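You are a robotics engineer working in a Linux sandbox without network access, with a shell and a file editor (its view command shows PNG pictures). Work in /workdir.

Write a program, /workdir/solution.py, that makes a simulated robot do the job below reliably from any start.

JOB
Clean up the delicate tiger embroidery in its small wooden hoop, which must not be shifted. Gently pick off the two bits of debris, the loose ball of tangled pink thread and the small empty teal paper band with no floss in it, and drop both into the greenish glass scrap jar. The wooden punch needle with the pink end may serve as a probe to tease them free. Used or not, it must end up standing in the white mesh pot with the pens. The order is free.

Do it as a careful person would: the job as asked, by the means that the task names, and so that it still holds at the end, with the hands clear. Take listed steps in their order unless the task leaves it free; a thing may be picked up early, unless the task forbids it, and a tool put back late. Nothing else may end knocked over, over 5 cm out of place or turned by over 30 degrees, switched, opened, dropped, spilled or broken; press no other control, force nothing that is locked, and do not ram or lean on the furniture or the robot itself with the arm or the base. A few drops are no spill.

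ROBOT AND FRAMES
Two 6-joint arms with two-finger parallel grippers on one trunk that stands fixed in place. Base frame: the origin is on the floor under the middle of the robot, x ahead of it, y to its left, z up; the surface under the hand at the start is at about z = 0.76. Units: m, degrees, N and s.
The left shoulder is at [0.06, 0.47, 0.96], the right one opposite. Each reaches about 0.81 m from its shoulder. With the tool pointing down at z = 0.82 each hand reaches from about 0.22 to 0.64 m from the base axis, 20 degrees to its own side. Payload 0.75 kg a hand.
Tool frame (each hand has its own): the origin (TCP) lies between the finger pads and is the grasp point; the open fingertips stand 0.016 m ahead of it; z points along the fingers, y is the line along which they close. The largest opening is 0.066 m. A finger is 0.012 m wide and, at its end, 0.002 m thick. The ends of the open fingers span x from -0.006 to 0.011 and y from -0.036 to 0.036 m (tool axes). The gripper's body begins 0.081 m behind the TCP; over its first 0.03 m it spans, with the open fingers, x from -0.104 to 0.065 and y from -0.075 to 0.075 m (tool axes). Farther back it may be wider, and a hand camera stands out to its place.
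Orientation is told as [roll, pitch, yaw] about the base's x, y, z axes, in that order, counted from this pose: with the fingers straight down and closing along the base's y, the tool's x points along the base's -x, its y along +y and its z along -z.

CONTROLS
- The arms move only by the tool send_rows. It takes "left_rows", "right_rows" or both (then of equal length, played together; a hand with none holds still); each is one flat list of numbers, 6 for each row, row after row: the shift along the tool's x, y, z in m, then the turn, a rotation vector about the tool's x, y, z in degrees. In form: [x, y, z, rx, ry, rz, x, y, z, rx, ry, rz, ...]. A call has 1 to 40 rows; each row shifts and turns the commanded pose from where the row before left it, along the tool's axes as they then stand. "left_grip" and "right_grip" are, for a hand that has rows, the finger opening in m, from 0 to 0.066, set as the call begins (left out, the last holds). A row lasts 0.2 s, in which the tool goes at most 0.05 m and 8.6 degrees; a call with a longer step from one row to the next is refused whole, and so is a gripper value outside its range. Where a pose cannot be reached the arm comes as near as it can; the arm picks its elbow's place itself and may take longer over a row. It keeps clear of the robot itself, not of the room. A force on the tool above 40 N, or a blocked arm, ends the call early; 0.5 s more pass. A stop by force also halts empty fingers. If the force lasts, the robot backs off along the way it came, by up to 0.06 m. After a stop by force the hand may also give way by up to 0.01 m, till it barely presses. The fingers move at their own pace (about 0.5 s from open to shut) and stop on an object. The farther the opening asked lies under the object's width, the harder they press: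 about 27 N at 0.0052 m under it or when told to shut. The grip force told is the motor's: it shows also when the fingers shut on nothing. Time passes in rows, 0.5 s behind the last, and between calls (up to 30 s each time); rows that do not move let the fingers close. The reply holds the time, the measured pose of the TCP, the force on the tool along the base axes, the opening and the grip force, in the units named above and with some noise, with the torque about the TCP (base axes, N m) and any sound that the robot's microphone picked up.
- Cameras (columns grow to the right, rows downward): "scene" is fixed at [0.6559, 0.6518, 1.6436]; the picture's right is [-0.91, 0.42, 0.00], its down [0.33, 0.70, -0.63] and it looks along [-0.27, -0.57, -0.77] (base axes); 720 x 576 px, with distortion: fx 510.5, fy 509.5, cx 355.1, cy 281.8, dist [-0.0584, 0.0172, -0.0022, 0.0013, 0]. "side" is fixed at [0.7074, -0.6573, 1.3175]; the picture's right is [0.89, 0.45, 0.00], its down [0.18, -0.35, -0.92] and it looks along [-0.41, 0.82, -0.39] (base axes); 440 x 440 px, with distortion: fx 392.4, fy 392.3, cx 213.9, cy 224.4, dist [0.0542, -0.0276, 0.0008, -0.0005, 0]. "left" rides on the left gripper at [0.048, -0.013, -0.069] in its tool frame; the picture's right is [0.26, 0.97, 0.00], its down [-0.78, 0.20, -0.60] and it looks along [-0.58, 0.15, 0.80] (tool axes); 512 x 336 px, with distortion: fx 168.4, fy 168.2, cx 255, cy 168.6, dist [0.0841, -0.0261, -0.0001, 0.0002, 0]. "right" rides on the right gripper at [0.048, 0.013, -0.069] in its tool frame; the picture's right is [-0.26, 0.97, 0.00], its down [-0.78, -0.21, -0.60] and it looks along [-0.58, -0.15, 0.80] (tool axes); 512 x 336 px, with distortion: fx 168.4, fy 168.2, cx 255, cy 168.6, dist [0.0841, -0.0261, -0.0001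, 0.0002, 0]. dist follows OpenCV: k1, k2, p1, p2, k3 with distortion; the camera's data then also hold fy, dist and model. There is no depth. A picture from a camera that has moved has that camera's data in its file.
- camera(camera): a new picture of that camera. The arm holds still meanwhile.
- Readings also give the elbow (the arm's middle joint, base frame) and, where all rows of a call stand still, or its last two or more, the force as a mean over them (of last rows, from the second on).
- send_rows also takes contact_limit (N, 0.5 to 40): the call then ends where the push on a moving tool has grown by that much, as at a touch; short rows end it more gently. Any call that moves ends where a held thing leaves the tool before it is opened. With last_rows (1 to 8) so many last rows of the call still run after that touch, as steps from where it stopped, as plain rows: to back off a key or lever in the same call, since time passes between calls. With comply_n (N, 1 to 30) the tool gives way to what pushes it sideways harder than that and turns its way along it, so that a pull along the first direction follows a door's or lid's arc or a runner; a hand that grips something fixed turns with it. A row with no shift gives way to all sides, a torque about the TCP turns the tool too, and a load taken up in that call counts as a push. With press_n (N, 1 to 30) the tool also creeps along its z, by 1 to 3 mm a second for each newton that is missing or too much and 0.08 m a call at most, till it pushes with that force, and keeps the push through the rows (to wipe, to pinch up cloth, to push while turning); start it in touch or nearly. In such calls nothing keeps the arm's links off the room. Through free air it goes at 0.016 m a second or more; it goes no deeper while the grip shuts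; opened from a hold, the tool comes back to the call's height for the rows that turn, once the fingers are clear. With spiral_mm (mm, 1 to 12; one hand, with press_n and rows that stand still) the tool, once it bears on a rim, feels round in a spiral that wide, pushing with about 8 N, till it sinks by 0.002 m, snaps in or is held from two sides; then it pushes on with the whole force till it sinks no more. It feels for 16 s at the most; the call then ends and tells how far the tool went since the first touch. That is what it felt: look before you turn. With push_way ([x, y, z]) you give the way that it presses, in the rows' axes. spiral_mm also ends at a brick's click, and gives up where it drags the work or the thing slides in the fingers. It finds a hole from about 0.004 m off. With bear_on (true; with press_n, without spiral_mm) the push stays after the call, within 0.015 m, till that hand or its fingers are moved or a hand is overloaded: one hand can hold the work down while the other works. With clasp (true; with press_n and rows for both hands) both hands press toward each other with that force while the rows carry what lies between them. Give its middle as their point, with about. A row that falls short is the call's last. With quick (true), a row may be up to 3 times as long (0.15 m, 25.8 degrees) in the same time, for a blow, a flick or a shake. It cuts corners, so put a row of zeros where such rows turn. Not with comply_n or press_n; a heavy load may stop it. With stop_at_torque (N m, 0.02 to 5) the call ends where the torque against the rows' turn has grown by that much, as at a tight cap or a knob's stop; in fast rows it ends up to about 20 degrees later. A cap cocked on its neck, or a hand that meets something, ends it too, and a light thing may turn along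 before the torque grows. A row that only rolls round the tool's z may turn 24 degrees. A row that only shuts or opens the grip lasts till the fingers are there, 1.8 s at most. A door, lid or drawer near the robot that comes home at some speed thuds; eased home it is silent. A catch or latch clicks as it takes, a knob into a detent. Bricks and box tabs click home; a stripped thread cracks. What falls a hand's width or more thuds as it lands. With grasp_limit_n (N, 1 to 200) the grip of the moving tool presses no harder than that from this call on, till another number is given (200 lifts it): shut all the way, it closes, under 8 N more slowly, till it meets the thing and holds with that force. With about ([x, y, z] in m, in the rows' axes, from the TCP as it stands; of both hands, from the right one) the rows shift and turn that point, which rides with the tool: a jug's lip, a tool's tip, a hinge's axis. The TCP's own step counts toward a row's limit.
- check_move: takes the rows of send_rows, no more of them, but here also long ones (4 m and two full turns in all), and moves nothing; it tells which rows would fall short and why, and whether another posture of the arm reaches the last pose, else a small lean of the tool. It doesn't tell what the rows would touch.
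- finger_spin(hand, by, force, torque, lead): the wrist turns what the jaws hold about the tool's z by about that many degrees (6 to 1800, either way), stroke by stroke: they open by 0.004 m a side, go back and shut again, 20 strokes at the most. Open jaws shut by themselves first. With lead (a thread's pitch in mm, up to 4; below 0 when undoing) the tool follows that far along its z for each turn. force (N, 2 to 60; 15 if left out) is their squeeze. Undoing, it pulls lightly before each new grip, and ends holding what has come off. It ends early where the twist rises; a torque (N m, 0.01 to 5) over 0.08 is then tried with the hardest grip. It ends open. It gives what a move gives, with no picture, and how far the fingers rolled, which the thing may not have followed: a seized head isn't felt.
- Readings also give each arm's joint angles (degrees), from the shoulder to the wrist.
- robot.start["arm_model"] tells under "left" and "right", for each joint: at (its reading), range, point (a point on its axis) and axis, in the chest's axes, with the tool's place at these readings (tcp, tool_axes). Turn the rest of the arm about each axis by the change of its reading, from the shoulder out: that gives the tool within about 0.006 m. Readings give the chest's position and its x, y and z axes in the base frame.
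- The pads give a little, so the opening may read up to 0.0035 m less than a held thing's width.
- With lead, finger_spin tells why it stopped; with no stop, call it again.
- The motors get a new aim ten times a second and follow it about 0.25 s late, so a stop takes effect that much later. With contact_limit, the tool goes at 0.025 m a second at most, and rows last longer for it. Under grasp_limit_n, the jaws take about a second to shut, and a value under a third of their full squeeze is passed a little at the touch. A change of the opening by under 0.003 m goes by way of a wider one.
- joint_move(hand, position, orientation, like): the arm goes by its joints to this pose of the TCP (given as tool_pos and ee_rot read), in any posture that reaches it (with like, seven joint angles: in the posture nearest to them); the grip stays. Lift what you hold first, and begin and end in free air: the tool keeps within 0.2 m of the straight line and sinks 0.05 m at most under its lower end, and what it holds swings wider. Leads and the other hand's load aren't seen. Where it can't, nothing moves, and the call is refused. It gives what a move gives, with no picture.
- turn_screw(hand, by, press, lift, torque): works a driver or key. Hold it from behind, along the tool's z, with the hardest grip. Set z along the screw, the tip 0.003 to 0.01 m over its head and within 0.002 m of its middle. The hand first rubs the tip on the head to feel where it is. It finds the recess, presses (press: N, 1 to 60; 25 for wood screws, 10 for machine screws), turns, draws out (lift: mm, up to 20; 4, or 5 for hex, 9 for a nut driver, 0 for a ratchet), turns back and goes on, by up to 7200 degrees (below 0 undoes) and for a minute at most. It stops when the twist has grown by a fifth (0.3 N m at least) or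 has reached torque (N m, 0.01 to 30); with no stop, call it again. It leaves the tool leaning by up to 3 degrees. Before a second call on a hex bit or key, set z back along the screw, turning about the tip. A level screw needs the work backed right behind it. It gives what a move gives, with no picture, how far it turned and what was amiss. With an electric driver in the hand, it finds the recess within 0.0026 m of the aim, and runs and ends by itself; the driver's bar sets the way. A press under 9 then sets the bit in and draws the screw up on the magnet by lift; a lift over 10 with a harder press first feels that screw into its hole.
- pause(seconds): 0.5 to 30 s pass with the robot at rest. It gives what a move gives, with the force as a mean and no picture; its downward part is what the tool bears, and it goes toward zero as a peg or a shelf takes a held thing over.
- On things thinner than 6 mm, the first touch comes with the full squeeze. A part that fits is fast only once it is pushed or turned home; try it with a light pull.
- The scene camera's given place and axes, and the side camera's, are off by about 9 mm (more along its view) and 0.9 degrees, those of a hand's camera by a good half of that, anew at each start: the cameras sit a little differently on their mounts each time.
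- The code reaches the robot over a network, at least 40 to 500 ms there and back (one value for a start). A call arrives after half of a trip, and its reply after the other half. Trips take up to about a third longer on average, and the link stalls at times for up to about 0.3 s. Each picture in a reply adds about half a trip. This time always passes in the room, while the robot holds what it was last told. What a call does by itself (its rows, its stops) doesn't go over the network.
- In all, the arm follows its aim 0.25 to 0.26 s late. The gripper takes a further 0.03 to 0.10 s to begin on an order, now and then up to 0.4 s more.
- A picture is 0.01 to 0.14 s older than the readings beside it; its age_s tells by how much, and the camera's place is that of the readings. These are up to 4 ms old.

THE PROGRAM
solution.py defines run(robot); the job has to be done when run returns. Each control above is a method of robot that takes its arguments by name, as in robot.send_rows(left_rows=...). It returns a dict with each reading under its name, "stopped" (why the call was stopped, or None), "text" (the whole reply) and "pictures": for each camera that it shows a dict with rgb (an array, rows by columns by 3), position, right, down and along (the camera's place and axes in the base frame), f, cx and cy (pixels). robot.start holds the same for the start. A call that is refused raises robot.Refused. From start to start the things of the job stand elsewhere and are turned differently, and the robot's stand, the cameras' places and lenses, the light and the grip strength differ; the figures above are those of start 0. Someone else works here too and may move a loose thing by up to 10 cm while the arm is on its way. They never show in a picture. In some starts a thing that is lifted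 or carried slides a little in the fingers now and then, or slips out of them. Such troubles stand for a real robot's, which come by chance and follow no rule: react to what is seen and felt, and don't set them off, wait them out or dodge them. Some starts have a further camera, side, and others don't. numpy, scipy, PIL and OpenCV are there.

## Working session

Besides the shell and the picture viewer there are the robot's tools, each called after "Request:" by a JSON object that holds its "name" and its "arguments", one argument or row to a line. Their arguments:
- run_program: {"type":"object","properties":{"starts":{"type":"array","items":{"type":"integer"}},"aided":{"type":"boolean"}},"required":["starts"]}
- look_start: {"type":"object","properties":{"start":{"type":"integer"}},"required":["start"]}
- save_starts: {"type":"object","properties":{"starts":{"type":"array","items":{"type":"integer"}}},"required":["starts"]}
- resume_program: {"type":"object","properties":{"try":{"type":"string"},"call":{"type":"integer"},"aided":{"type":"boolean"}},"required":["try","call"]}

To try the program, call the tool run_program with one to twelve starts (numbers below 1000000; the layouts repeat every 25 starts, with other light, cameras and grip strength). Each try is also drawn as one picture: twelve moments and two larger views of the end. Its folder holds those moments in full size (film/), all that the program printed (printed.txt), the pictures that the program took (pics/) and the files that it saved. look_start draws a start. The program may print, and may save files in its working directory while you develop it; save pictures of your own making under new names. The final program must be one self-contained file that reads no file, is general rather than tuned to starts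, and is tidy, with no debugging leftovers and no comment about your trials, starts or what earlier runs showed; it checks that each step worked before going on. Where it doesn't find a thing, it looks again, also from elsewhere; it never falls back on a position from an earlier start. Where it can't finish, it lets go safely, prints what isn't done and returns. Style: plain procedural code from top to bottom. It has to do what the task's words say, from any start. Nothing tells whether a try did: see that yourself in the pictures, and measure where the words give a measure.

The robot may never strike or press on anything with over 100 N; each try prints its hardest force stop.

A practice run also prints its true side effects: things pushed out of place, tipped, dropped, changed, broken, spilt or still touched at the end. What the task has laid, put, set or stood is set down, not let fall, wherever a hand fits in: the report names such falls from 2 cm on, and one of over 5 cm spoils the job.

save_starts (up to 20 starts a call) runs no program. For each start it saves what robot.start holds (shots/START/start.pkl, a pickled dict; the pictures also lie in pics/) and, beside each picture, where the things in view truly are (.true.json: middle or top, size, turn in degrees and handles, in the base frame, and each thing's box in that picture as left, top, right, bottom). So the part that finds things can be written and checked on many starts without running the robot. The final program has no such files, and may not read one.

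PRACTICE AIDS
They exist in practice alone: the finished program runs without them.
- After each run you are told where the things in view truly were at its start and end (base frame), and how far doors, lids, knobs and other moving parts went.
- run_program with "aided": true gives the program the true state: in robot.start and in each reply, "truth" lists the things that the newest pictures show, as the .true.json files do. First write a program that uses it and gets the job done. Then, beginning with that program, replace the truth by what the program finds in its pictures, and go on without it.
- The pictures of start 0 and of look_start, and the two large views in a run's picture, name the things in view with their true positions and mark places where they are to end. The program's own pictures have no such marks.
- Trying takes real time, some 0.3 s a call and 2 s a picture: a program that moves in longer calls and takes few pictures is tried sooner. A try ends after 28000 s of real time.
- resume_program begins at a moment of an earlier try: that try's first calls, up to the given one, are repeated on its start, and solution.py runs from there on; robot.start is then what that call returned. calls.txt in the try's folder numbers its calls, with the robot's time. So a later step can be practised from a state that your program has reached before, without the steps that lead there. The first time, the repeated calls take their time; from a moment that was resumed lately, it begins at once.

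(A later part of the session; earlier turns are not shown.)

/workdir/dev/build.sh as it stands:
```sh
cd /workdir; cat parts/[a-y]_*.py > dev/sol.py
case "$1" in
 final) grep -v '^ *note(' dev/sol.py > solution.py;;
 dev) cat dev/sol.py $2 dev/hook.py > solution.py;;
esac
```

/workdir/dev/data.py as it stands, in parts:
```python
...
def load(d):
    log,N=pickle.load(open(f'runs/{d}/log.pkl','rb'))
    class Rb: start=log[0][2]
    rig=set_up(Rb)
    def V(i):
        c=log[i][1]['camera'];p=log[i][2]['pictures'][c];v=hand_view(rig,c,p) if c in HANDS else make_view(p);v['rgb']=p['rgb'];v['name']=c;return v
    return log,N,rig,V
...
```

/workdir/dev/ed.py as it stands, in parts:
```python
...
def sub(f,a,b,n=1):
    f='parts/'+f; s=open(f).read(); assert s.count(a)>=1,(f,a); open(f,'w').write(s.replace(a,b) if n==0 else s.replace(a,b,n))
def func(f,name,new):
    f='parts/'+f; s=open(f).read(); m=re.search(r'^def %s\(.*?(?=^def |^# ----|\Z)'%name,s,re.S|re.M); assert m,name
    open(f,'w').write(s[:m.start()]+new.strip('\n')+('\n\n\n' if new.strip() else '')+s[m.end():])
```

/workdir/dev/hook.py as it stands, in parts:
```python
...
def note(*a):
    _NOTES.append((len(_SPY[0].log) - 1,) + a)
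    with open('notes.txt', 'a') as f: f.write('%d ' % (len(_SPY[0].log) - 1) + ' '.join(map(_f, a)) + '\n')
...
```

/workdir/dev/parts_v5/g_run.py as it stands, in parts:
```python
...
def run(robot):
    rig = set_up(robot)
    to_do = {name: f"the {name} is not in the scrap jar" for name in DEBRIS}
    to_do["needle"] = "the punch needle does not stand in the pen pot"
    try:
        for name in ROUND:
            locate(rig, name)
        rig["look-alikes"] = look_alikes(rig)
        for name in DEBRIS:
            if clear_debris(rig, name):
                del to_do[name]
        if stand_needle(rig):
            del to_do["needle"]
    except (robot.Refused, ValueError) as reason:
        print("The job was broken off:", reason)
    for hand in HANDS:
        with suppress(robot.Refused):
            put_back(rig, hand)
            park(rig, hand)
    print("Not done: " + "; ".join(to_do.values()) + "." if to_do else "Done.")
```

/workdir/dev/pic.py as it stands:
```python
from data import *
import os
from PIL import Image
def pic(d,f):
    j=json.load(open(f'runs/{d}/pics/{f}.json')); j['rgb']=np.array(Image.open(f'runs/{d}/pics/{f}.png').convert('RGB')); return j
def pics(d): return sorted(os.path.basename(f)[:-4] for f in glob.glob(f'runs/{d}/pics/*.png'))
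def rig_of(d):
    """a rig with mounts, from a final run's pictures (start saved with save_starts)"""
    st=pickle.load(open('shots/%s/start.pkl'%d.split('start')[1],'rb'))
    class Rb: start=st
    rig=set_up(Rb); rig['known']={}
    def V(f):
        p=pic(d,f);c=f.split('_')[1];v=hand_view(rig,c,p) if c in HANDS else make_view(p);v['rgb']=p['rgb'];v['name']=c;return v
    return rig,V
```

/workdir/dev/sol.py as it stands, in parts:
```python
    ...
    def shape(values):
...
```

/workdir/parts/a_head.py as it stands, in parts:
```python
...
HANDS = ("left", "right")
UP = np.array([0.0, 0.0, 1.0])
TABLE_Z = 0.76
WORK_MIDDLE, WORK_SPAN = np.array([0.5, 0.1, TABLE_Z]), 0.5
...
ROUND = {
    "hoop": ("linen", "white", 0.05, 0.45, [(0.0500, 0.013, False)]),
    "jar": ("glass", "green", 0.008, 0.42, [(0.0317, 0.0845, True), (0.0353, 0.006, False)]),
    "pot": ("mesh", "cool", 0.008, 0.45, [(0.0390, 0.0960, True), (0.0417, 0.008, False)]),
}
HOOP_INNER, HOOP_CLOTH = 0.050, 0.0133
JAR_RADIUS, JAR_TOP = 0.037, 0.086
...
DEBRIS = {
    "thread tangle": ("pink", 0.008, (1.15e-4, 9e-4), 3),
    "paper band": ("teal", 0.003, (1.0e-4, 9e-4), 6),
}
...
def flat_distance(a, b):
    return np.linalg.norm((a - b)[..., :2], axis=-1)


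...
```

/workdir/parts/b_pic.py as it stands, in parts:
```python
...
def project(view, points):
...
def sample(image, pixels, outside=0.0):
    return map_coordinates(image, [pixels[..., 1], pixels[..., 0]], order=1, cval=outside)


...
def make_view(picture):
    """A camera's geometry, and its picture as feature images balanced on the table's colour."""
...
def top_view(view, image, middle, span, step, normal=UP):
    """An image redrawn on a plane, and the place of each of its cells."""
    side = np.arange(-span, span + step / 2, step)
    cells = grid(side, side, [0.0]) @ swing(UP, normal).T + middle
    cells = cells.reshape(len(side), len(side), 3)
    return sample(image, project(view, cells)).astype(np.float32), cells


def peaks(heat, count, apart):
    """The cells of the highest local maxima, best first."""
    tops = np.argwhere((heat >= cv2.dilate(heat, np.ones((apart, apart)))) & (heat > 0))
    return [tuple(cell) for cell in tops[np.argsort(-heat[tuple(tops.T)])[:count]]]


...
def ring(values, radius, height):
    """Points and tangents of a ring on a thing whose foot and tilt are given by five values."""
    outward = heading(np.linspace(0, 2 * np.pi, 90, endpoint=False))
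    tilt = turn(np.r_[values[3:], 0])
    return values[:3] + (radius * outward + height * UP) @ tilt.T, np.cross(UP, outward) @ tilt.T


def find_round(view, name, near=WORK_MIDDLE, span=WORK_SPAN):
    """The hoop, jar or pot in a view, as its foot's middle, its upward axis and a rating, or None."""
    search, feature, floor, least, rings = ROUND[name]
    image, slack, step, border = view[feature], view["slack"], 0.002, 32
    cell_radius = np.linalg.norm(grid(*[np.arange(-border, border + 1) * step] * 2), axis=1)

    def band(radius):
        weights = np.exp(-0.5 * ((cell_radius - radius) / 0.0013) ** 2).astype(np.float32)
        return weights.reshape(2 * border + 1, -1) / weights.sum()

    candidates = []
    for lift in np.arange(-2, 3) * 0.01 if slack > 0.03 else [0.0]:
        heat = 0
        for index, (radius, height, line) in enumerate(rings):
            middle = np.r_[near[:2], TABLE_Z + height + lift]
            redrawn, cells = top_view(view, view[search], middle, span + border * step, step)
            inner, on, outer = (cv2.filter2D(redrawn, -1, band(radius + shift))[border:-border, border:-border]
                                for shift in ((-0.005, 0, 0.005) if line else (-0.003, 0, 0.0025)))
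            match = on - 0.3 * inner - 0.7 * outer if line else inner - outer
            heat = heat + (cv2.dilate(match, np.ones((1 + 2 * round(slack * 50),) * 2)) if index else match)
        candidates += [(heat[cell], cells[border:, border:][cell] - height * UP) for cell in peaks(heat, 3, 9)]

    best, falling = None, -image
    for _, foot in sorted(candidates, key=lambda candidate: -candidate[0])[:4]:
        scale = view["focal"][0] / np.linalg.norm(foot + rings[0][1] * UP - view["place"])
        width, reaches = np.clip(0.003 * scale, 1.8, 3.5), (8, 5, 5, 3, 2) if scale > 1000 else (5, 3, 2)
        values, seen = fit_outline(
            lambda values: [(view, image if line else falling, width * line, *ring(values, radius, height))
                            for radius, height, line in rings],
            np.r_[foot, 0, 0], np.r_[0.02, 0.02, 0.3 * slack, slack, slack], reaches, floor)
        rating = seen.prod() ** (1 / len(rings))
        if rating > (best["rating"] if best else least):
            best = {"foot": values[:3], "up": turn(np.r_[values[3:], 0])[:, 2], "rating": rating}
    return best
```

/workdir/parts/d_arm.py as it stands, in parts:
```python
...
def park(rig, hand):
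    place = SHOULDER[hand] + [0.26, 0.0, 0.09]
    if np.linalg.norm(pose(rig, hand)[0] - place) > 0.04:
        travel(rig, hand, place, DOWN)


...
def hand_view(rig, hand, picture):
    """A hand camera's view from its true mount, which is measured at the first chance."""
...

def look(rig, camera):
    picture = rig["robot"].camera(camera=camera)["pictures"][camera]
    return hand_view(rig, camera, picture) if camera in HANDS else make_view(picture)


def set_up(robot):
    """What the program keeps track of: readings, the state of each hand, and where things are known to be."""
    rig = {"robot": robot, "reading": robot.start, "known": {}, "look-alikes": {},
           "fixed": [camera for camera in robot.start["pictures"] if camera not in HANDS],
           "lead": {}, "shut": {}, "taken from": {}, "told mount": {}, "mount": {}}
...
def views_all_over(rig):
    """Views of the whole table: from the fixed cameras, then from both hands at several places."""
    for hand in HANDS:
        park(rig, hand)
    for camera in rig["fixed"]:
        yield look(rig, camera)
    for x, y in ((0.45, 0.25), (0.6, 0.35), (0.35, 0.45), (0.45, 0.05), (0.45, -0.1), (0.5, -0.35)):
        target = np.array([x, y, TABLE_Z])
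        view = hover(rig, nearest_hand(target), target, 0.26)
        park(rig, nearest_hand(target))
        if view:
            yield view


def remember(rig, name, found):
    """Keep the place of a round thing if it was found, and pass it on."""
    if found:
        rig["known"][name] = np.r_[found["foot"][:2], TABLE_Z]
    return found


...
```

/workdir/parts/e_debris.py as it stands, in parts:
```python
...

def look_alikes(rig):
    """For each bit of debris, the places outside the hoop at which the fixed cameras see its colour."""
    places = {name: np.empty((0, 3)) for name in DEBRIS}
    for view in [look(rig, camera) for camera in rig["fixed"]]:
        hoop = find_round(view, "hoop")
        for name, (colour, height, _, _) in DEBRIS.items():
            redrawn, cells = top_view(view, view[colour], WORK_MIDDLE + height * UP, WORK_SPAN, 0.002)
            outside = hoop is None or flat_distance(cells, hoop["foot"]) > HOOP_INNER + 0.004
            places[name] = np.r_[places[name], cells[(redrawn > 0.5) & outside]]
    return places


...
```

```bash
cd /workdir; python3 - <<'E'
import sys; sys.path.insert(0,'dev')
from ed import *
sub('a_head.py','''HOOP_INNER, HOOP_CLOTH''','''RIM_GREEN = {"hoop": (-1.0, 0.055), "jar": (0.02, 1.0), "pot": (-0.05, 0.055)}
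SURE_RATING = 0.65
HOOP_INNER, HOOP_CLOTH''')
sub('b_pic.py','''def find_round(view, name, near=WORK_MIDDLE, span=WORK_SPAN):''','''def has_its_rim(view, name, values):
    """Whether the rim's colour suits the thing: it tells the jar from the pot, which is much like it in shape."""
    pixels = project(view, ring(values, *ROUND[name][4][0][:2])[0])
    green = sample(view["green"], pixels)[sample(view["light"], pixels) > 0.3]
    return len(green) > 0 and RIM_GREEN[name][0] < np.median(green) < RIM_GREEN[name][1]


def find_round(view, name, near=WORK_MIDDLE, span=WORK_SPAN):''')
sub('b_pic.py','''    candidates = []
    for lift in''','''    candidates, (count, apart, fits) = [], (5, 31, 25) if span > 0.2 else (3, 9, 4)
    for lift in''')
sub('b_pic.py','''        candidates += [(heat[cell], cells[border:, border:][cell] - height * UP) for cell in peaks(heat, 3, 9)]
''','''        candidates += [(heat[cell], cells[border:, border:][cell] - height * UP) for cell in peaks(heat, count, apart)]
''')
sub('b_pic.py','key=lambda candidate: -candidate[0])[:4]:','key=lambda candidate: -candidate[0])[:fits]:')
sub('b_pic.py','''        if rating > (best["rating"] if best else least):
''','''        stands = abs(values[2] - TABLE_Z) < 0.05 and np.linalg.norm(values[3:]) < 0.3
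        if rating > (best["rating"] if best else least) and stands and (span < 0.1 or has_its_rim(view, name, values)):
''')
func('d_arm.py','look','''
def look(rig, camera):
    """A new view from a camera. A washed-out picture is taken again."""
    for _ in range(3):
        picture = rig["robot"].camera(camera=camera)["pictures"][camera]
        if np.mean(picture["rgb"][..., 1] >= 254) < 0.1:
            break
    return hand_view(rig, camera, picture) if camera in HANDS else make_view(picture)
''')
sub('d_arm.py','((0.45, 0.25), (0.6, 0.35), (0.35, 0.45), (0.45, 0.05), (0.45, -0.1), (0.5, -0.35))','((0.32, 0.15), (0.32, -0.15), (0.55, 0.35), (0.48, 0.05), (0.35, 0.45), (0.4, -0.4))')
func('d_arm.py','locate','''
def locate(rig, name, earlier_views=()):
    """Search for a round thing, away from the others, till it is seen well. Returns the best sighting or None."""
    best, others = None, [place for known, place in rig["known"].items() if known != name]
    for view in chain(earlier_views, views_all_over(rig)):
        found = find_round(view, name)
        note("locate", name, found)
        if found and all(flat_distance(found["foot"], place) > 0.07 for place in others):
            best = found if best is None or found["rating"] > best["rating"] else best
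            if best["rating"] > SURE_RATING:
                break
    return remember(rig, name, best)
''')
func('e_debris.py','look_alikes','''
def look_alikes(views):
    """For each bit of debris, the places outside the hoop at which these views show its colour."""
    places = {name: np.empty((0, 3)) for name in DEBRIS}
    for view in views:
        hoop = find_round(view, "hoop")
        for name, (colour, height, _, _) in DEBRIS.items():
            redrawn, cells = top_view(view, view[colour], WORK_MIDDLE + height * UP, WORK_SPAN, 0.002)
            outside = hoop is None or flat_distance(cells, hoop["foot"]) > HOOP_INNER + 0.004
            places[name] = np.r_[places[name], cells[(redrawn > 0.5) & outside]]
    return places
''')
sub('g_run.py','''        for name in ROUND:
            locate(rig, name)
        rig["look-alikes"] = look_alikes(rig)
''','''        first_views = [make_view(robot.start["pictures"][camera]) for camera in rig["fixed"]]
        for hand in HANDS:
            park(rig, hand)
        first_views += [look(rig, camera) for camera in rig["fixed"]]
        rig["look-alikes"] = look_alikes(first_views)
        for name in ROUND:
            locate(rig, name, first_views)
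''')
E
sh dev/build.sh; ls shots | wc -l; cat > dev/t50.py <<'E'
from pic import *
from multiprocessing import Pool
def job(s):
    cv2.setNumThreads(1)
    st=pickle.load(open(f'shots/{s}/start.pkl','rb'))
    TT=sum([json.load(open(f))['things'] for f in glob.glob(f'shots/{s}/pics/*.true.json')],[])
    T={n:[np.array(t['centre']) for t in TT if t['name']==k] for n,k in (('hoop','tiger embroidery hoop'),('jar','scrap jar'),('pot','pen pot'))}
    class Rb: start=st
    rig=set_up(Rb); out=[]
    for c in st['pictures']:
        v=hand_view(rig,c,st['pictures'][c]) if c in HANDS else make_view(st['pictures'][c])
        for n in ROUND:
            t=time.process_time(); r=find_round(v,n); t=time.process_time()-t
            out.append((s,c,n,r and float(r['rating']),r and T[n] and float(flat_distance(r['foot'],T[n][0])),r and r['foot'].round(3),t))
    return out
if __name__=='__main__':
    with Pool(2) as p: R=sum(p.map(job,sorted(os.listdir('shots'),key=int)[::2],1),[])
    for n in ROUND:
        for kind in (('scene','side'),HANDS):
            A=[r for r in R if r[2]==n and r[1] in kind]; G=[r for r in A if r[3] and r[4] and r[4]<.08]
            print(n,kind,len(A),'good',len(G),'sure',sum(r[3]>.65 for r in G),'cpu %.1f'%max(r[6] for r in A),'bad',[(r[0],r[1],round(r[3],2),r[5]) for r in A if r[3] and not (r[4] and r[4]<.08)])
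E
time python3 dev/t50.py
```

```text
62
hoop ('scene', 'side') 62 good 62 sure 62 cpu 0.8 bad []
hoop ('left', 'right') 62 good 27 sure 24 cpu 3.4 bad [('2', 'right', 0.46, array([0.926, 0.512, 0.754])), ('4', 'right', 0.47, array([0.755, 0.449, 0.735])), ('8', 'right', 0.48, array([ 0.767, -0.411,  0.71 ])), ('14', 'right', 0.48, array([0.76 , 0.421, 0.804])), ('16', 'right', 0.48, array([0.808, 0.43 , 0.81 ])), ('20', 'right', 0.47, array([ 0.816, -0.353,  0.732])), ('28', 'left', 0.47, array([0.994, 0.077, 0.759])), ('32', 'right', 0.46, array([ 0.744, -0.316,  0.726])), ('3003', 'right', 0.48, array([ 0.64 , -0.347,  0.777])), ('901234', 'right', 0.48, array([0.981, 0.611, 0.767]))]
jar ('scene', 'side') 62 good 59 sure 38 cpu 1.3 bad []
jar ('left', 'right') 62 good 42 sure 30 cpu 6.0 bad []
pot ('scene', 'side') 62 good 60 sure 60 cpu 1.4 bad []
pot ('left', 'right') 62 good 42 sure 38 cpu 6.1 bad [('2', 'left', 0.47, array([0.658, 0.414, 0.772])), ('10', 'left', 0.52, array([0.612, 0.337, 0.738])), ('12', 'left', 0.57, array([0.628, 0.371, 0.714])), ('14', 'left', 0.56, array([0.608, 0.329, 0.801])), ('22', 'left', 0.56, array([0.645, 0.36 , 0.734])), ('26', 'left', 0.51, array([0.688, 0.372, 0.765])), ('34', 'left', 0.53, array([0.632, 0.416, 0.755])), ('38', 'left', 0.45, array([0.641, 0.344, 0.786])), ('1001', 'left', 0.52, array([0.674, 0.374, 0.772])), ('9009', 'left', 0.57, array([0.639, 0.346, 0.721])), ('123456', 'left', 0.5, array([0.605, 0.324, 0.776]))]
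real	8m25.198s
user	15m27.430s
sys	0m38.875s
```

```bash
cd /workdir; sed -i 's/^SURE_RATING = 0.65/SURE_RATING = 0.6/' parts/a_head.py; sh dev/build.sh dev
```

```text
(no output)
```

Request:
{"name": "run_program", "arguments": {
  "starts": [100,306,1924,20027,31130,42233,53336,64439,75542,86645],
  "aided": true
}}

```text
start 100: the program ran to its end; ended at 393 s after 202 calls; force stops 0; side effects: none; picture: runs/050_start100/film.png
truly, at the start (base frame, m): thread tangle middle [0.654, 0.37, 0.781], turned 67.0 degrees; scrap jar middle [0.425, 0.175, 0.803], turned 156.0 degrees; empty skein band middle [0.646, 0.33, 0.775], turned -90.0 degrees; punch needle middle [0.414, 0.02, 0.769], turned -90.0 degrees; pen pot middle [0.35, -0.1, 0.809], turned -90.0 degrees; tiger embroidery hoop middle [0.664, 0.352, 0.767], turned -90.0 degrees; pen middle [0.343, -0.09, 0.823], turned 71.0 degrees; pen middle [0.35, -0.107, 0.823], turned -109.0 degrees; thread tangle middle [0.427, 0.158, 0.772], turned 156.0 degrees; thread tangle middle [0.409, 0.182, 0.772], turned 156.0 degrees; practice hoop middle [0.59, -0.048, 0.765], turned -70.0 degrees; floss cone middle [0.565, -0.22, 0.824], turned -90.0 degrees
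truly, at the end (base frame, m): thread tangle middle [0.439, 0.186, 0.775], turned 133.0 degrees; scrap jar middle [0.425, 0.175, 0.803], turned 156.0 degrees; empty skein band middle [0.418, 0.172, 0.779], turned -122.0 degrees; punch needle middle [0.369, -0.114, 0.827], turned -121.0 degrees; pen pot middle [0.35, -0.1, 0.809], turned -90.0 degrees; tiger embroidery hoop middle [0.664, 0.352, 0.767], turned -90.0 degrees; winder crank middle [0.534, -0.43, 0.823], turned to 0.0 degrees (shut 0.0, open 360.0); winder chuck middle [0.565, -0.33, 0.806], turned to 0.0 degrees (shut 0.0, open 360.0); thread tangle middle [0.409, 0.182, 0.772], turned 156.0 degrees; floss cone middle [0.565, -0.22, 0.824], turned -90.0 degrees; pen middle [0.35, -0.107, 0.823], turned -109.0 degrees; thread tangle middle [0.427, 0.158, 0.772], turned 156.0 degrees; parked thread middle [0.645, 0.399, 0.773]; linen cloth middle [0.636, 0.384, 0.764]; pen middle [0.343, -0.09, 0.823], turned 71.0 degrees
truly, parts that move: winder crank turns from 0 (shut) to 360 (open) degrees: 0 at the start, 0 to 0 on the way, 0 at the end; winder chuck turns from 0 (shut) to 360 (open) degrees: 0 at the start, 0 to 0 on the way, 0 at the end; hoop thumb screw turns from -360 (shut) to 360 (open) degrees: -0 at the start, -0 to -0 on the way, 0 at the end; practice hoop screw turns from -360 (shut) to 0 (open) degrees: 0 at the start, 0 to 0 on the way, 0 at the end
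Done.

start 306: the program ran to its end; ended at 430 s after 229 calls; force stops 0; side effects: none; picture: runs/050_start306/film.png
truly, at the start (base frame, m): thread tangle middle [0.654, 0.37, 0.781], turned 67.0 degrees; scrap jar middle [0.306, 0.171, 0.803], turned 68.0 degrees; empty skein band middle [0.646, 0.329, 0.775], turned -90.0 degrees; punch needle middle [0.414, 0.02, 0.769], turned -90.0 degrees; pen pot middle [0.35, -0.1, 0.809], turned -90.0 degrees; tiger embroidery hoop middle [0.664, 0.351, 0.767], turned -90.0 degrees; pen middle [0.343, -0.09, 0.823], turned 71.0 degrees; pen middle [0.35, -0.107, 0.823], turned -109.0 degrees; thread tangle middle [0.289, 0.169, 0.772], turned 68.0 degrees; thread tangle middle [0.312, 0.187, 0.772], turned 68.0 degrees; practice hoop middle [0.59, -0.048, 0.765], turned -70.0 degrees; floss cone middle [0.565, -0.22, 0.824], turned -90.0 degrees
truly, at the end (base frame, m): thread tangle middle [0.323, 0.16, 0.775], turned 60.0 degrees; scrap jar middle [0.306, 0.171, 0.803], turned 68.0 degrees; empty skein band middle [0.305, 0.161, 0.769], turned -123.0 degrees; punch needle middle [0.369, -0.112, 0.827], turned -131.0 degrees; pen pot middle [0.35, -0.099, 0.809], turned -91.0 degrees; tiger embroidery hoop middle [0.665, 0.352, 0.767], turned -91.0 degrees; winder crank middle [0.534, -0.43, 0.823], turned to 0.0 degrees (shut 0.0, open 360.0); winder chuck middle [0.565, -0.33, 0.806], turned to 0.0 degrees (shut 0.0, open 360.0); thread tangle middle [0.312, 0.187, 0.772], turned 68.0 degrees; floss cone middle [0.565, -0.22, 0.824], turned -90.0 degrees; thread tangle middle [0.289, 0.169, 0.772], turned 68.0 degrees; pen middle [0.35, -0.106, 0.823], turned -109.0 degrees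; parked thread middle [0.644, 0.396, 0.777]; parked thread middle [0.643, 0.397, 0.773]; pen middle [0.343, -0.089, 0.823], turned 70.0 degrees; linen cloth middle [0.638, 0.385, 0.764]
truly, parts that move: winder crank turns from 0 (shut) to 360 (open) degrees: 0 at the start, 0 to 0 on the way, 0 at the end; winder chuck turns from 0 (shut) to 360 (open) degrees: 0 at the start, 0 to 0 on the way, 0 at the end; hoop thumb screw turns from -360 (shut) to 360 (open) degrees: -0 at the start, -0 to -0 on the way, -0 at the end; practice hoop screw turns from -360 (shut) to 0 (open) degrees: 0 at the start, 0 to 0 on the way, 0 at the end
Done.

start 1924: the program ran to its end; ended at 316 s after 201 calls; force stops 0; side effects: none; picture: runs/050_start1924/film.png
truly, at the start (base frame, m): thread tangle middle [0.654, 0.37, 0.781], turned 67.0 degrees; scrap jar middle [0.395, 0.153, 0.803], turned -51.0 degrees; empty skein band middle [0.646, 0.329, 0.775], turned -90.0 degrees; punch needle middle [0.414, 0.02, 0.769], turned -90.0 degrees; pen pot middle [0.35, -0.1, 0.809], turned -90.0 degrees; tiger embroidery hoop middle [0.664, 0.351, 0.767], turned -90.0 degrees; pen middle [0.343, -0.09, 0.823], turned 71.0 degrees; pen middle [0.35, -0.107, 0.823], turned -109.0 degrees; thread tangle middle [0.401, 0.169, 0.772], turned -51.0 degrees; thread tangle middle [0.406, 0.14, 0.772], turned -51.0 degrees; linen cloth middle [0.636, 0.384, 0.764]; parked thread middle [0.645, 0.398, 0.773]; parked thread middle [0.695, 0.331, 0.772]; parked thread middle [0.694, 0.317, 0.77]; hoop thumb screw middle [0.721, 0.375, 0.769], turned to -0.0 degrees (shut -360.0, open 360.0); practice hoop middle [0.59, -0.048, 0.765], turned -70.0 degrees
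truly, at the end (base frame, m): thread tangle middle [0.374, 0.154, 0.776], turned 81.0 degrees; scrap jar middle [0.395, 0.153, 0.803], turned -51.0 degrees; empty skein band middle [0.389, 0.147, 0.767], turned -129.0 degrees; punch needle middle [0.369, -0.112, 0.827], turned -126.0 degrees; pen pot middle [0.35, -0.1, 0.809], turned -90.0 degrees; tiger embroidery hoop middle [0.664, 0.351, 0.767], turned -90.0 degrees; winder crank middle [0.534, -0.43, 0.823], turned to 0.0 degrees (shut 0.0, open 360.0); winder chuck middle [0.565, -0.33, 0.806], turned to 0.0 degrees (shut 0.0, open 360.0); floss cone middle [0.565, -0.22, 0.824], turned -90.0 degrees; thread tangle middle [0.402, 0.17, 0.772], turned -50.0 degrees; pen middle [0.35, -0.107, 0.823], turned -109.0 degrees; parked thread middle [0.646, 0.398, 0.773]; linen cloth middle [0.636, 0.384, 0.764]; pen middle [0.343, -0.09, 0.823], turned 70.0 degrees; thread tangle middle [0.407, 0.138, 0.772], turned -49.0 degrees
truly, parts that move: hoop thumb screw turns from -360 (shut) to 360 (open) degrees: -0 at the start, -0 to -0 on the way, -0 at the end; winder crank turns from 0 (shut) to 360 (open) degrees: 0 at the start, 0 to 0 on the way, 0 at the end; winder chuck turns from 0 (shut) to 360 (open) degrees: 0 at the start, 0 to 0 on the way, 0 at the end; practice hoop screw turns from -360 (shut) to 0 (open) degrees: 0 at the start, 0 to 0 on the way, 0 at the end
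Done.

start 20027: the program ran to its end; ended at 396 s after 200 calls; force stops 0; side effects: none; picture: runs/050_start20027/film.png
truly, at the start (base frame, m): thread tangle middle [0.654, 0.37, 0.781], turned 67.0 degrees; scrap jar middle [0.427, 0.143, 0.803], turned -27.0 degrees; empty skein band middle [0.646, 0.329, 0.775], turned -90.0 degrees; punch needle middle [0.414, 0.02, 0.769], turned -90.0 degrees; pen pot middle [0.35, -0.1, 0.809], turned -90.0 degrees; tiger embroidery hoop middle [0.664, 0.351, 0.767], turned -90.0 degrees; pen middle [0.343, -0.09, 0.823], turned 71.0 degrees; pen middle [0.35, -0.107, 0.823], turned -109.0 degrees; thread tangle middle [0.442, 0.135, 0.772], turned -27.0 degrees; thread tangle middle [0.426, 0.16, 0.772], turned -27.0 degrees; practice hoop middle [0.59, -0.048, 0.765], turned -70.0 degrees; floss cone middle [0.565, -0.22, 0.824], turned -90.0 degrees; linen cloth middle [0.636, 0.384, 0.764]
truly, at the end (base frame, m): thread tangle middle [0.408, 0.135, 0.776], turned 92.0 degrees; scrap jar middle [0.427, 0.143, 0.803], turned -27.0 degrees; empty skein band middle [0.429, 0.143, 0.78], turned -151.0 degrees; punch needle middle [0.362, -0.101, 0.819], turned -138.0 degrees; pen pot middle [0.35, -0.1, 0.809], turned -90.0 degrees; tiger embroidery hoop middle [0.664, 0.351, 0.767], turned -90.0 degrees; winder crank middle [0.534, -0.43, 0.823], turned to 0.0 degrees (shut 0.0, open 360.0); winder chuck middle [0.565, -0.33, 0.806], turned to 0.0 degrees (shut 0.0, open 360.0); floss cone middle [0.565, -0.22, 0.824], turned -90.0 degrees; thread tangle middle [0.426, 0.161, 0.772], turned -27.0 degrees; pen middle [0.349, -0.106, 0.823], turned -110.0 degrees; linen cloth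 middle [0.636, 0.384, 0.764]; pen middle [0.342, -0.09, 0.823], turned 73.0 degrees
truly, parts that move: winder crank turns from 0 (shut) to 360 (open) degrees: 0 at the start, 0 to 0 on the way, 0 at the end; winder chuck turns from 0 (shut) to 360 (open) degrees: 0 at the start, 0 to 0 on the way, 0 at the end; hoop thumb screw turns from -360 (shut) to 360 (open) degrees: -0 at the start, -0 to -0 on the way, 0 at the end; practice hoop screw turns from -360 (shut) to 0 (open) degrees: 0 at the start, 0 to 0 on the way, 0 at the end
Done.

start 31130: the program ran to its end; ended at 423 s after 227 calls; force stops 0; side effects: none; picture: runs/050_start31130/film.png
truly, at the start (base frame, m): thread tangle middle [0.654, 0.37, 0.781], turned 67.0 degrees; scrap jar middle [0.376, 0.181, 0.803], turned -179.0 degrees; empty skein band middle [0.646, 0.329, 0.775], turned -90.0 degrees; punch needle middle [0.414, 0.02, 0.769], turned -90.0 degrees; pen pot middle [0.35, -0.1, 0.809], turned -90.0 degrees; tiger embroidery hoop middle [0.664, 0.351, 0.767], turned -90.0 degrees; pen middle [0.343, -0.09, 0.823], turned 71.0 degrees; pen middle [0.35, -0.107, 0.823], turned -109.0 degrees; thread tangle middle [0.359, 0.181, 0.772], turned -179.0 degrees; thread tangle middle [0.385, 0.166, 0.772], turned -179.0 degrees; floss cone middle [0.565, -0.22, 0.824], turned -90.0 degrees; practice hoop middle [0.59, -0.048, 0.765], turned -70.0 degrees
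truly, at the end (base frame, m): thread tangle middle [0.393, 0.192, 0.776], turned 133.0 degrees; scrap jar middle [0.376, 0.181, 0.803], turned -179.0 degrees; empty skein band middle [0.38, 0.182, 0.784], turned -155.0 degrees; punch needle middle [0.37, -0.112, 0.827], turned -104.0 degrees; pen pot middle [0.35, -0.1, 0.809], turned -90.0 degrees; tiger embroidery hoop middle [0.664, 0.351, 0.766], turned -90.0 degrees; winder crank middle [0.534, -0.43, 0.823], turned to 0.0 degrees (shut 0.0, open 360.0); winder chuck middle [0.565, -0.33, 0.806], turned to 0.0 degrees (shut 0.0, open 360.0); thread tangle middle [0.359, 0.181, 0.772], turned -179.0 degrees; thread tangle middle [0.385, 0.166, 0.772], turned -180.0 degrees; floss cone middle [0.565, -0.22, 0.824], turned -90.0 degrees; pen middle [0.35, -0.107, 0.823], turned -109.0 degrees; pen middle [0.343, -0.09, 0.823], turned 71.0 degrees; linen cloth middle [0.636, 0.384, 0.764]
truly, parts that move: winder crank turns from 0 (shut) to 360 (open) degrees: 0 at the start, 0 to 0 on the way, 0 at the end; winder chuck turns from 0 (shut) to 360 (open) degrees: 0 at the start, 0 to 0 on the way, 0 at the end; hoop thumb screw turns from -360 (shut) to 360 (open) degrees: -0 at the start, -0 to -0 on the way, 0 at the end; practice hoop screw turns from -360 (shut) to 0 (open) degrees: 0 at the start, 0 to 0 on the way, 0 at the end
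Done.

start 42233: the program ran to its end; ended at 358 s after 217 calls; force stops 0; side effects: none; picture: runs/050_start42233/film.png
truly, at the start (base frame, m): thread tangle middle [0.654, 0.37, 0.781], turned 67.0 degrees; scrap jar middle [0.518, 0.201, 0.803], turned 165.0 degrees; empty skein band middle [0.646, 0.33, 0.775], turned -90.0 degrees; punch needle middle [0.414, 0.02, 0.769], turned -90.0 degrees; pen pot middle [0.35, -0.1, 0.809], turned -90.0 degrees; tiger embroidery hoop middle [0.664, 0.352, 0.767], turned -90.0 degrees; pen middle [0.343, -0.09, 0.823], turned 71.0 degrees; pen middle [0.35, -0.107, 0.823], turned -109.0 degrees; thread tangle middle [0.502, 0.205, 0.772], turned 165.0 degrees; floss cone middle [0.565, -0.22, 0.824], turned -90.0 degrees; practice hoop middle [0.59, -0.048, 0.765], turned -70.0 degrees; thread tangle middle [0.522, 0.185, 0.772], turned 165.0 degrees
truly, at the end (base frame, m): thread tangle middle [0.536, 0.212, 0.776], turned 102.0 degrees; scrap jar middle [0.518, 0.201, 0.803], turned 165.0 degrees; empty skein band middle [0.517, 0.204, 0.776], turned -129.0 degrees; punch needle middle [0.372, -0.108, 0.827], turned -101.0 degrees; pen pot middle [0.35, -0.1, 0.809], turned -90.0 degrees; tiger embroidery hoop middle [0.664, 0.352, 0.767], turned -90.0 degrees; winder crank middle [0.534, -0.43, 0.823], turned to 0.0 degrees (shut 0.0, open 360.0); winder chuck middle [0.565, -0.33, 0.806], turned to 0.0 degrees (shut 0.0, open 360.0); floss cone middle [0.565, -0.22, 0.824], turned -90.0 degrees; thread tangle middle [0.501, 0.205, 0.772], turned 164.0 degrees; pen middle [0.35, -0.107, 0.823], turned -109.0 degrees; parked thread middle [0.645, 0.399, 0.773]; linen cloth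 middle [0.636, 0.384, 0.764]; pen middle [0.343, -0.09, 0.823], turned 71.0 degrees; thread tangle middle [0.522, 0.184, 0.772], turned 165.0 degrees
truly, parts that move: winder crank turns from 0 (shut) to 360 (open) degrees: 0 at the start, 0 to 0 on the way, 0 at the end; winder chuck turns from 0 (shut) to 360 (open) degrees: 0 at the start, 0 to 0 on the way, 0 at the end; hoop thumb screw turns from -360 (shut) to 360 (open) degrees: -0 at the start, -0 to -0 on the way, 0 at the end; practice hoop screw turns from -360 (shut) to 0 (open) degrees: 0 at the start, 0 to 0 on the way, 0 at the end
Done.

start 53336: the program ran to its end; ended at 341 s after 211 calls; force stops 0; side effects: none; picture: runs/050_start53336/film.png
truly, at the start (base frame, m): thread tangle middle [0.654, 0.37, 0.781], turned 67.0 degrees; scrap jar middle [0.509, 0.219, 0.803], turned -125.0 degrees; empty skein band middle [0.646, 0.33, 0.775], turned -90.0 degrees; punch needle middle [0.414, 0.02, 0.769], turned -90.0 degrees; pen pot middle [0.35, -0.1, 0.809], turned -90.0 degrees; tiger embroidery hoop middle [0.664, 0.352, 0.767], turned -90.0 degrees; pen middle [0.343, -0.09, 0.823], turned 71.0 degrees; pen middle [0.35, -0.107, 0.823], turned -109.0 degrees; thread tangle middle [0.499, 0.205, 0.772], turned -125.0 degrees; floss cone middle [0.565, -0.22, 0.824], turned -90.0 degrees; thread tangle middle [0.526, 0.218, 0.772], turned -125.0 degrees; practice hoop middle [0.59, -0.048, 0.765], turned -70.0 degrees
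truly, at the end (base frame, m): thread tangle middle [0.508, 0.232, 0.775], turned 101.0 degrees; scrap jar middle [0.509, 0.219, 0.803], turned -125.0 degrees; empty skein band middle [0.518, 0.217, 0.783], turned -106.0 degrees; punch needle middle [0.37, -0.113, 0.827], turned -119.0 degrees; pen pot middle [0.35, -0.1, 0.809], turned -90.0 degrees; tiger embroidery hoop middle [0.664, 0.352, 0.767], turned -90.0 degrees; winder crank middle [0.534, -0.43, 0.823], turned to 0.0 degrees (shut 0.0, open 360.0); winder chuck middle [0.565, -0.33, 0.806], turned to 0.0 degrees (shut 0.0, open 360.0); floss cone middle [0.565, -0.22, 0.824], turned -90.0 degrees; thread tangle middle [0.499, 0.204, 0.772], turned -126.0 degrees; thread tangle middle [0.527, 0.217, 0.772], turned -123.0 degrees; linen cloth middle [0.636, 0.384, 0.764]; pen middle [0.35, -0.107, 0.823], turned -109.0 degrees; pen middle [0.343, -0.09, 0.823], turned 71.0 degrees
truly, parts that move: winder crank turns from 0 (shut) to 360 (open) degrees: 0 at the start, 0 to 0 on the way, 0 at the end; winder chuck turns from 0 (shut) to 360 (open) degrees: 0 at the start, 0 to 0 on the way, 0 at the end; hoop thumb screw turns from -360 (shut) to 360 (open) degrees: -0 at the start, -0 to -0 on the way, -0 at the end; practice hoop screw turns from -360 (shut) to 0 (open) degrees: 0 at the start, 0 to 0 on the way, 0 at the end
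Done.

start 64439: the program ran to its end; ended at 331 s after 201 calls; force stops 0; side effects: none; picture: runs/050_start64439/film.png
truly, at the start (base frame, m): thread tangle middle [0.654, 0.37, 0.781], turned 67.0 degrees; scrap jar middle [0.487, 0.158, 0.803], turned -29.0 degrees; empty skein band middle [0.646, 0.329, 0.775], turned -90.0 degrees; punch needle middle [0.414, 0.02, 0.769], turned -90.0 degrees; pen pot middle [0.35, -0.1, 0.809], turned -90.0 degrees; tiger embroidery hoop middle [0.664, 0.351, 0.767], turned -90.0 degrees; pen middle [0.343, -0.09, 0.823], turned 71.0 degrees; pen middle [0.35, -0.107, 0.823], turned -109.0 degrees; thread tangle middle [0.487, 0.175, 0.772], turned -29.0 degrees; thread tangle middle [0.502, 0.15, 0.772], turned -29.0 degrees; practice hoop middle [0.59, -0.048, 0.765], turned -70.0 degrees; linen cloth middle [0.636, 0.384, 0.764]; floss cone middle [0.565, -0.22, 0.824], turned -90.0 degrees; parked thread middle [0.694, 0.317, 0.77]
truly, at the end (base frame, m): thread tangle middle [0.466, 0.159, 0.776], turned 86.0 degrees; scrap jar middle [0.487, 0.158, 0.803], turned -29.0 degrees; empty skein band middle [0.485, 0.155, 0.774], turned -164.0 degrees; punch needle middle [0.369, -0.109, 0.827], turned -130.0 degrees; pen pot middle [0.35, -0.096, 0.809], turned -93.0 degrees; tiger embroidery hoop middle [0.664, 0.351, 0.767], turned -90.0 degrees; winder crank middle [0.534, -0.43, 0.823], turned to 0.0 degrees (shut 0.0, open 360.0); winder chuck middle [0.565, -0.33, 0.806], turned to 0.0 degrees (shut 0.0, open 360.0); floss cone middle [0.565, -0.22, 0.824], turned -90.0 degrees; parked thread middle [0.644, 0.395, 0.772]; parked thread middle [0.647, 0.398, 0.773]; linen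 cloth middle [0.636, 0.384, 0.764]; pen middle [0.351, -0.103, 0.823], turned -110.0 degrees; thread tangle middle [0.486, 0.176, 0.772], turned -27.0 degrees; pen middle [0.344, -0.087, 0.823], turned 69.0 degrees
truly, parts that move: winder crank turns from 0 (shut) to 360 (open) degrees: 0 at the start, 0 to 0 on the way, 0 at the end; winder chuck turns from 0 (shut) to 360 (open) degrees: 0 at the start, 0 to 0 on the way, 0 at the end; hoop thumb screw turns from -360 (shut) to 360 (open) degrees: -0 at the start, -0 to -0 on the way, 0 at the end; practice hoop screw turns from -360 (shut) to 0 (open) degrees: 0 at the start, 0 to 0 on the way, 0 at the end
Done.

start 75542: the program ran to its end; ended at 485 s after 266 calls; force stops 0; side effects: none; picture: runs/050_start75542/film.png
truly, at the start (base frame, m): thread tangle middle [0.654, 0.32, 0.781], turned 67.0 degrees; scrap jar middle [0.381, 0.154, 0.803], turned -118.0 degrees; empty skein band middle [0.646, 0.28, 0.775], turned -90.0 degrees; punch needle middle [0.414, -0.03, 0.769], turned -90.0 degrees; pen pot middle [0.35, -0.15, 0.809], turned -90.0 degrees; tiger embroidery hoop middle [0.664, 0.302, 0.767], turned -90.0 degrees; pen middle [0.343, -0.14, 0.823], turned 71.0 degrees; pen middle [0.35, -0.157, 0.823], turned -109.0 degrees; thread tangle middle [0.373, 0.139, 0.772], turned -118.0 degrees; thread tangle middle [0.398, 0.155, 0.772], turned -118.0 degrees; practice hoop middle [0.59, -0.098, 0.765], turned -70.0 degrees; floss cone middle [0.565, -0.27, 0.824], turned -90.0 degrees
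truly, at the end (base frame, m): thread tangle middle [0.362, 0.162, 0.775], turned 53.0 degrees; scrap jar middle [0.381, 0.154, 0.803], turned -118.0 degrees; empty skein band middle [0.385, 0.152, 0.776], turned -47.0 degrees; punch needle middle [0.371, -0.16, 0.827], turned -132.0 degrees; pen pot middle [0.35, -0.15, 0.809], turned -90.0 degrees; tiger embroidery hoop middle [0.666, 0.304, 0.767], turned -90.0 degrees; winder crank middle [0.534, -0.48, 0.823], turned to 0.0 degrees (shut 0.0, open 360.0); winder chuck middle [0.565, -0.38, 0.806], turned to 0.0 degrees (shut 0.0, open 360.0); pen middle [0.35, -0.157, 0.823], turned -109.0 degrees; floss cone middle [0.565, -0.27, 0.824], turned -90.0 degrees; pen middle [0.343, -0.14, 0.823], turned 71.0 degrees; thread tangle middle [0.4, 0.154, 0.772], turned -116.0 degrees; thread tangle middle [0.373, 0.139, 0.772], turned -118.0 degrees; linen cloth middle [0.638, 0.336, 0.764]
truly, parts that move: winder crank turns from 0 (shut) to 360 (open) degrees: 0 at the start, 0 to 0 on the way, 0 at the end; winder chuck turns from 0 (shut) to 360 (open) degrees: 0 at the start, 0 to 0 on the way, 0 at the end; hoop thumb screw turns from -360 (shut) to 360 (open) degrees: -0 at the start, -0 to -0 on the way, -0 at the end; practice hoop screw turns from -360 (shut) to 0 (open) degrees: 0 at the start, 0 to 0 on the way, 0 at the end
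  STOP 110 stopped in row 12 (left hand): the held thing left the tool; the commanded pose is now the measured one
Done.

start 86645: the program ran to its end; ended at 428 s after 243 calls; force stops 0; side effects: none; picture: runs/050_start86645/film.png
truly, at the start (base frame, m): thread tangle middle [0.654, 0.37, 0.781], turned 67.0 degrees; scrap jar middle [0.275, 0.107, 0.803], turned -156.0 degrees; empty skein band middle [0.646, 0.329, 0.775], turned -90.0 degrees; punch needle middle [0.414, 0.02, 0.769], turned -90.0 degrees; pen pot middle [0.35, -0.1, 0.809], turned -90.0 degrees; tiger embroidery hoop middle [0.664, 0.351, 0.767], turned -90.0 degrees; pen middle [0.343, -0.09, 0.823], turned 71.0 degrees; pen middle [0.35, -0.107, 0.823], turned -109.0 degrees; thread tangle middle [0.289, 0.097, 0.772], turned -156.0 degrees; thread tangle middle [0.259, 0.1, 0.772], turned -156.0 degrees; floss cone middle [0.565, -0.22, 0.824], turned -90.0 degrees; practice hoop middle [0.59, -0.048, 0.765], turned -70.0 degrees
truly, at the end (base frame, m): thread tangle middle [0.276, 0.129, 0.776], turned -9.0 degrees; scrap jar middle [0.275, 0.107, 0.803], turned -156.0 degrees; empty skein band middle [0.28, 0.114, 0.773], turned -177.0 degrees; punch needle middle [0.371, -0.11, 0.827], turned -102.0 degrees; pen pot middle [0.35, -0.1, 0.809], turned -90.0 degrees; tiger embroidery hoop middle [0.664, 0.351, 0.767], turned -90.0 degrees; winder crank middle [0.534, -0.43, 0.823], turned to 0.0 degrees (shut 0.0, open 360.0); winder chuck middle [0.565, -0.33, 0.806], turned to 0.0 degrees (shut 0.0, open 360.0); floss cone middle [0.565, -0.22, 0.824], turned -90.0 degrees; pen middle [0.35, -0.107, 0.823], turned -109.0 degrees; parked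 thread middle [0.638, 0.386, 0.773]; parked thread middle [0.642, 0.395, 0.773]; parked thread middle [0.645, 0.398, 0.773]; pen middle [0.343, -0.09, 0.823], turned 71.0 degrees; linen cloth middle [0.636, 0.384, 0.764]
truly, parts that move: winder crank turns from 0 (shut) to 360 (open) degrees: 0 at the start, 0 to 0 on the way, 0 at the end; winder chuck turns from 0 (shut) to 360 (open) degrees: 0 at the start, 0 to 0 on the way, 0 at the end; hoop thumb screw turns from -360 (shut) to 360 (open) degrees: -0 at the start, -0 to -0 on the way, 0 at the end; practice hoop screw turns from -360 (shut) to 0 (open) degrees: 0 at the start, 0 to 0 on the way, 0 at the end
Done.
```

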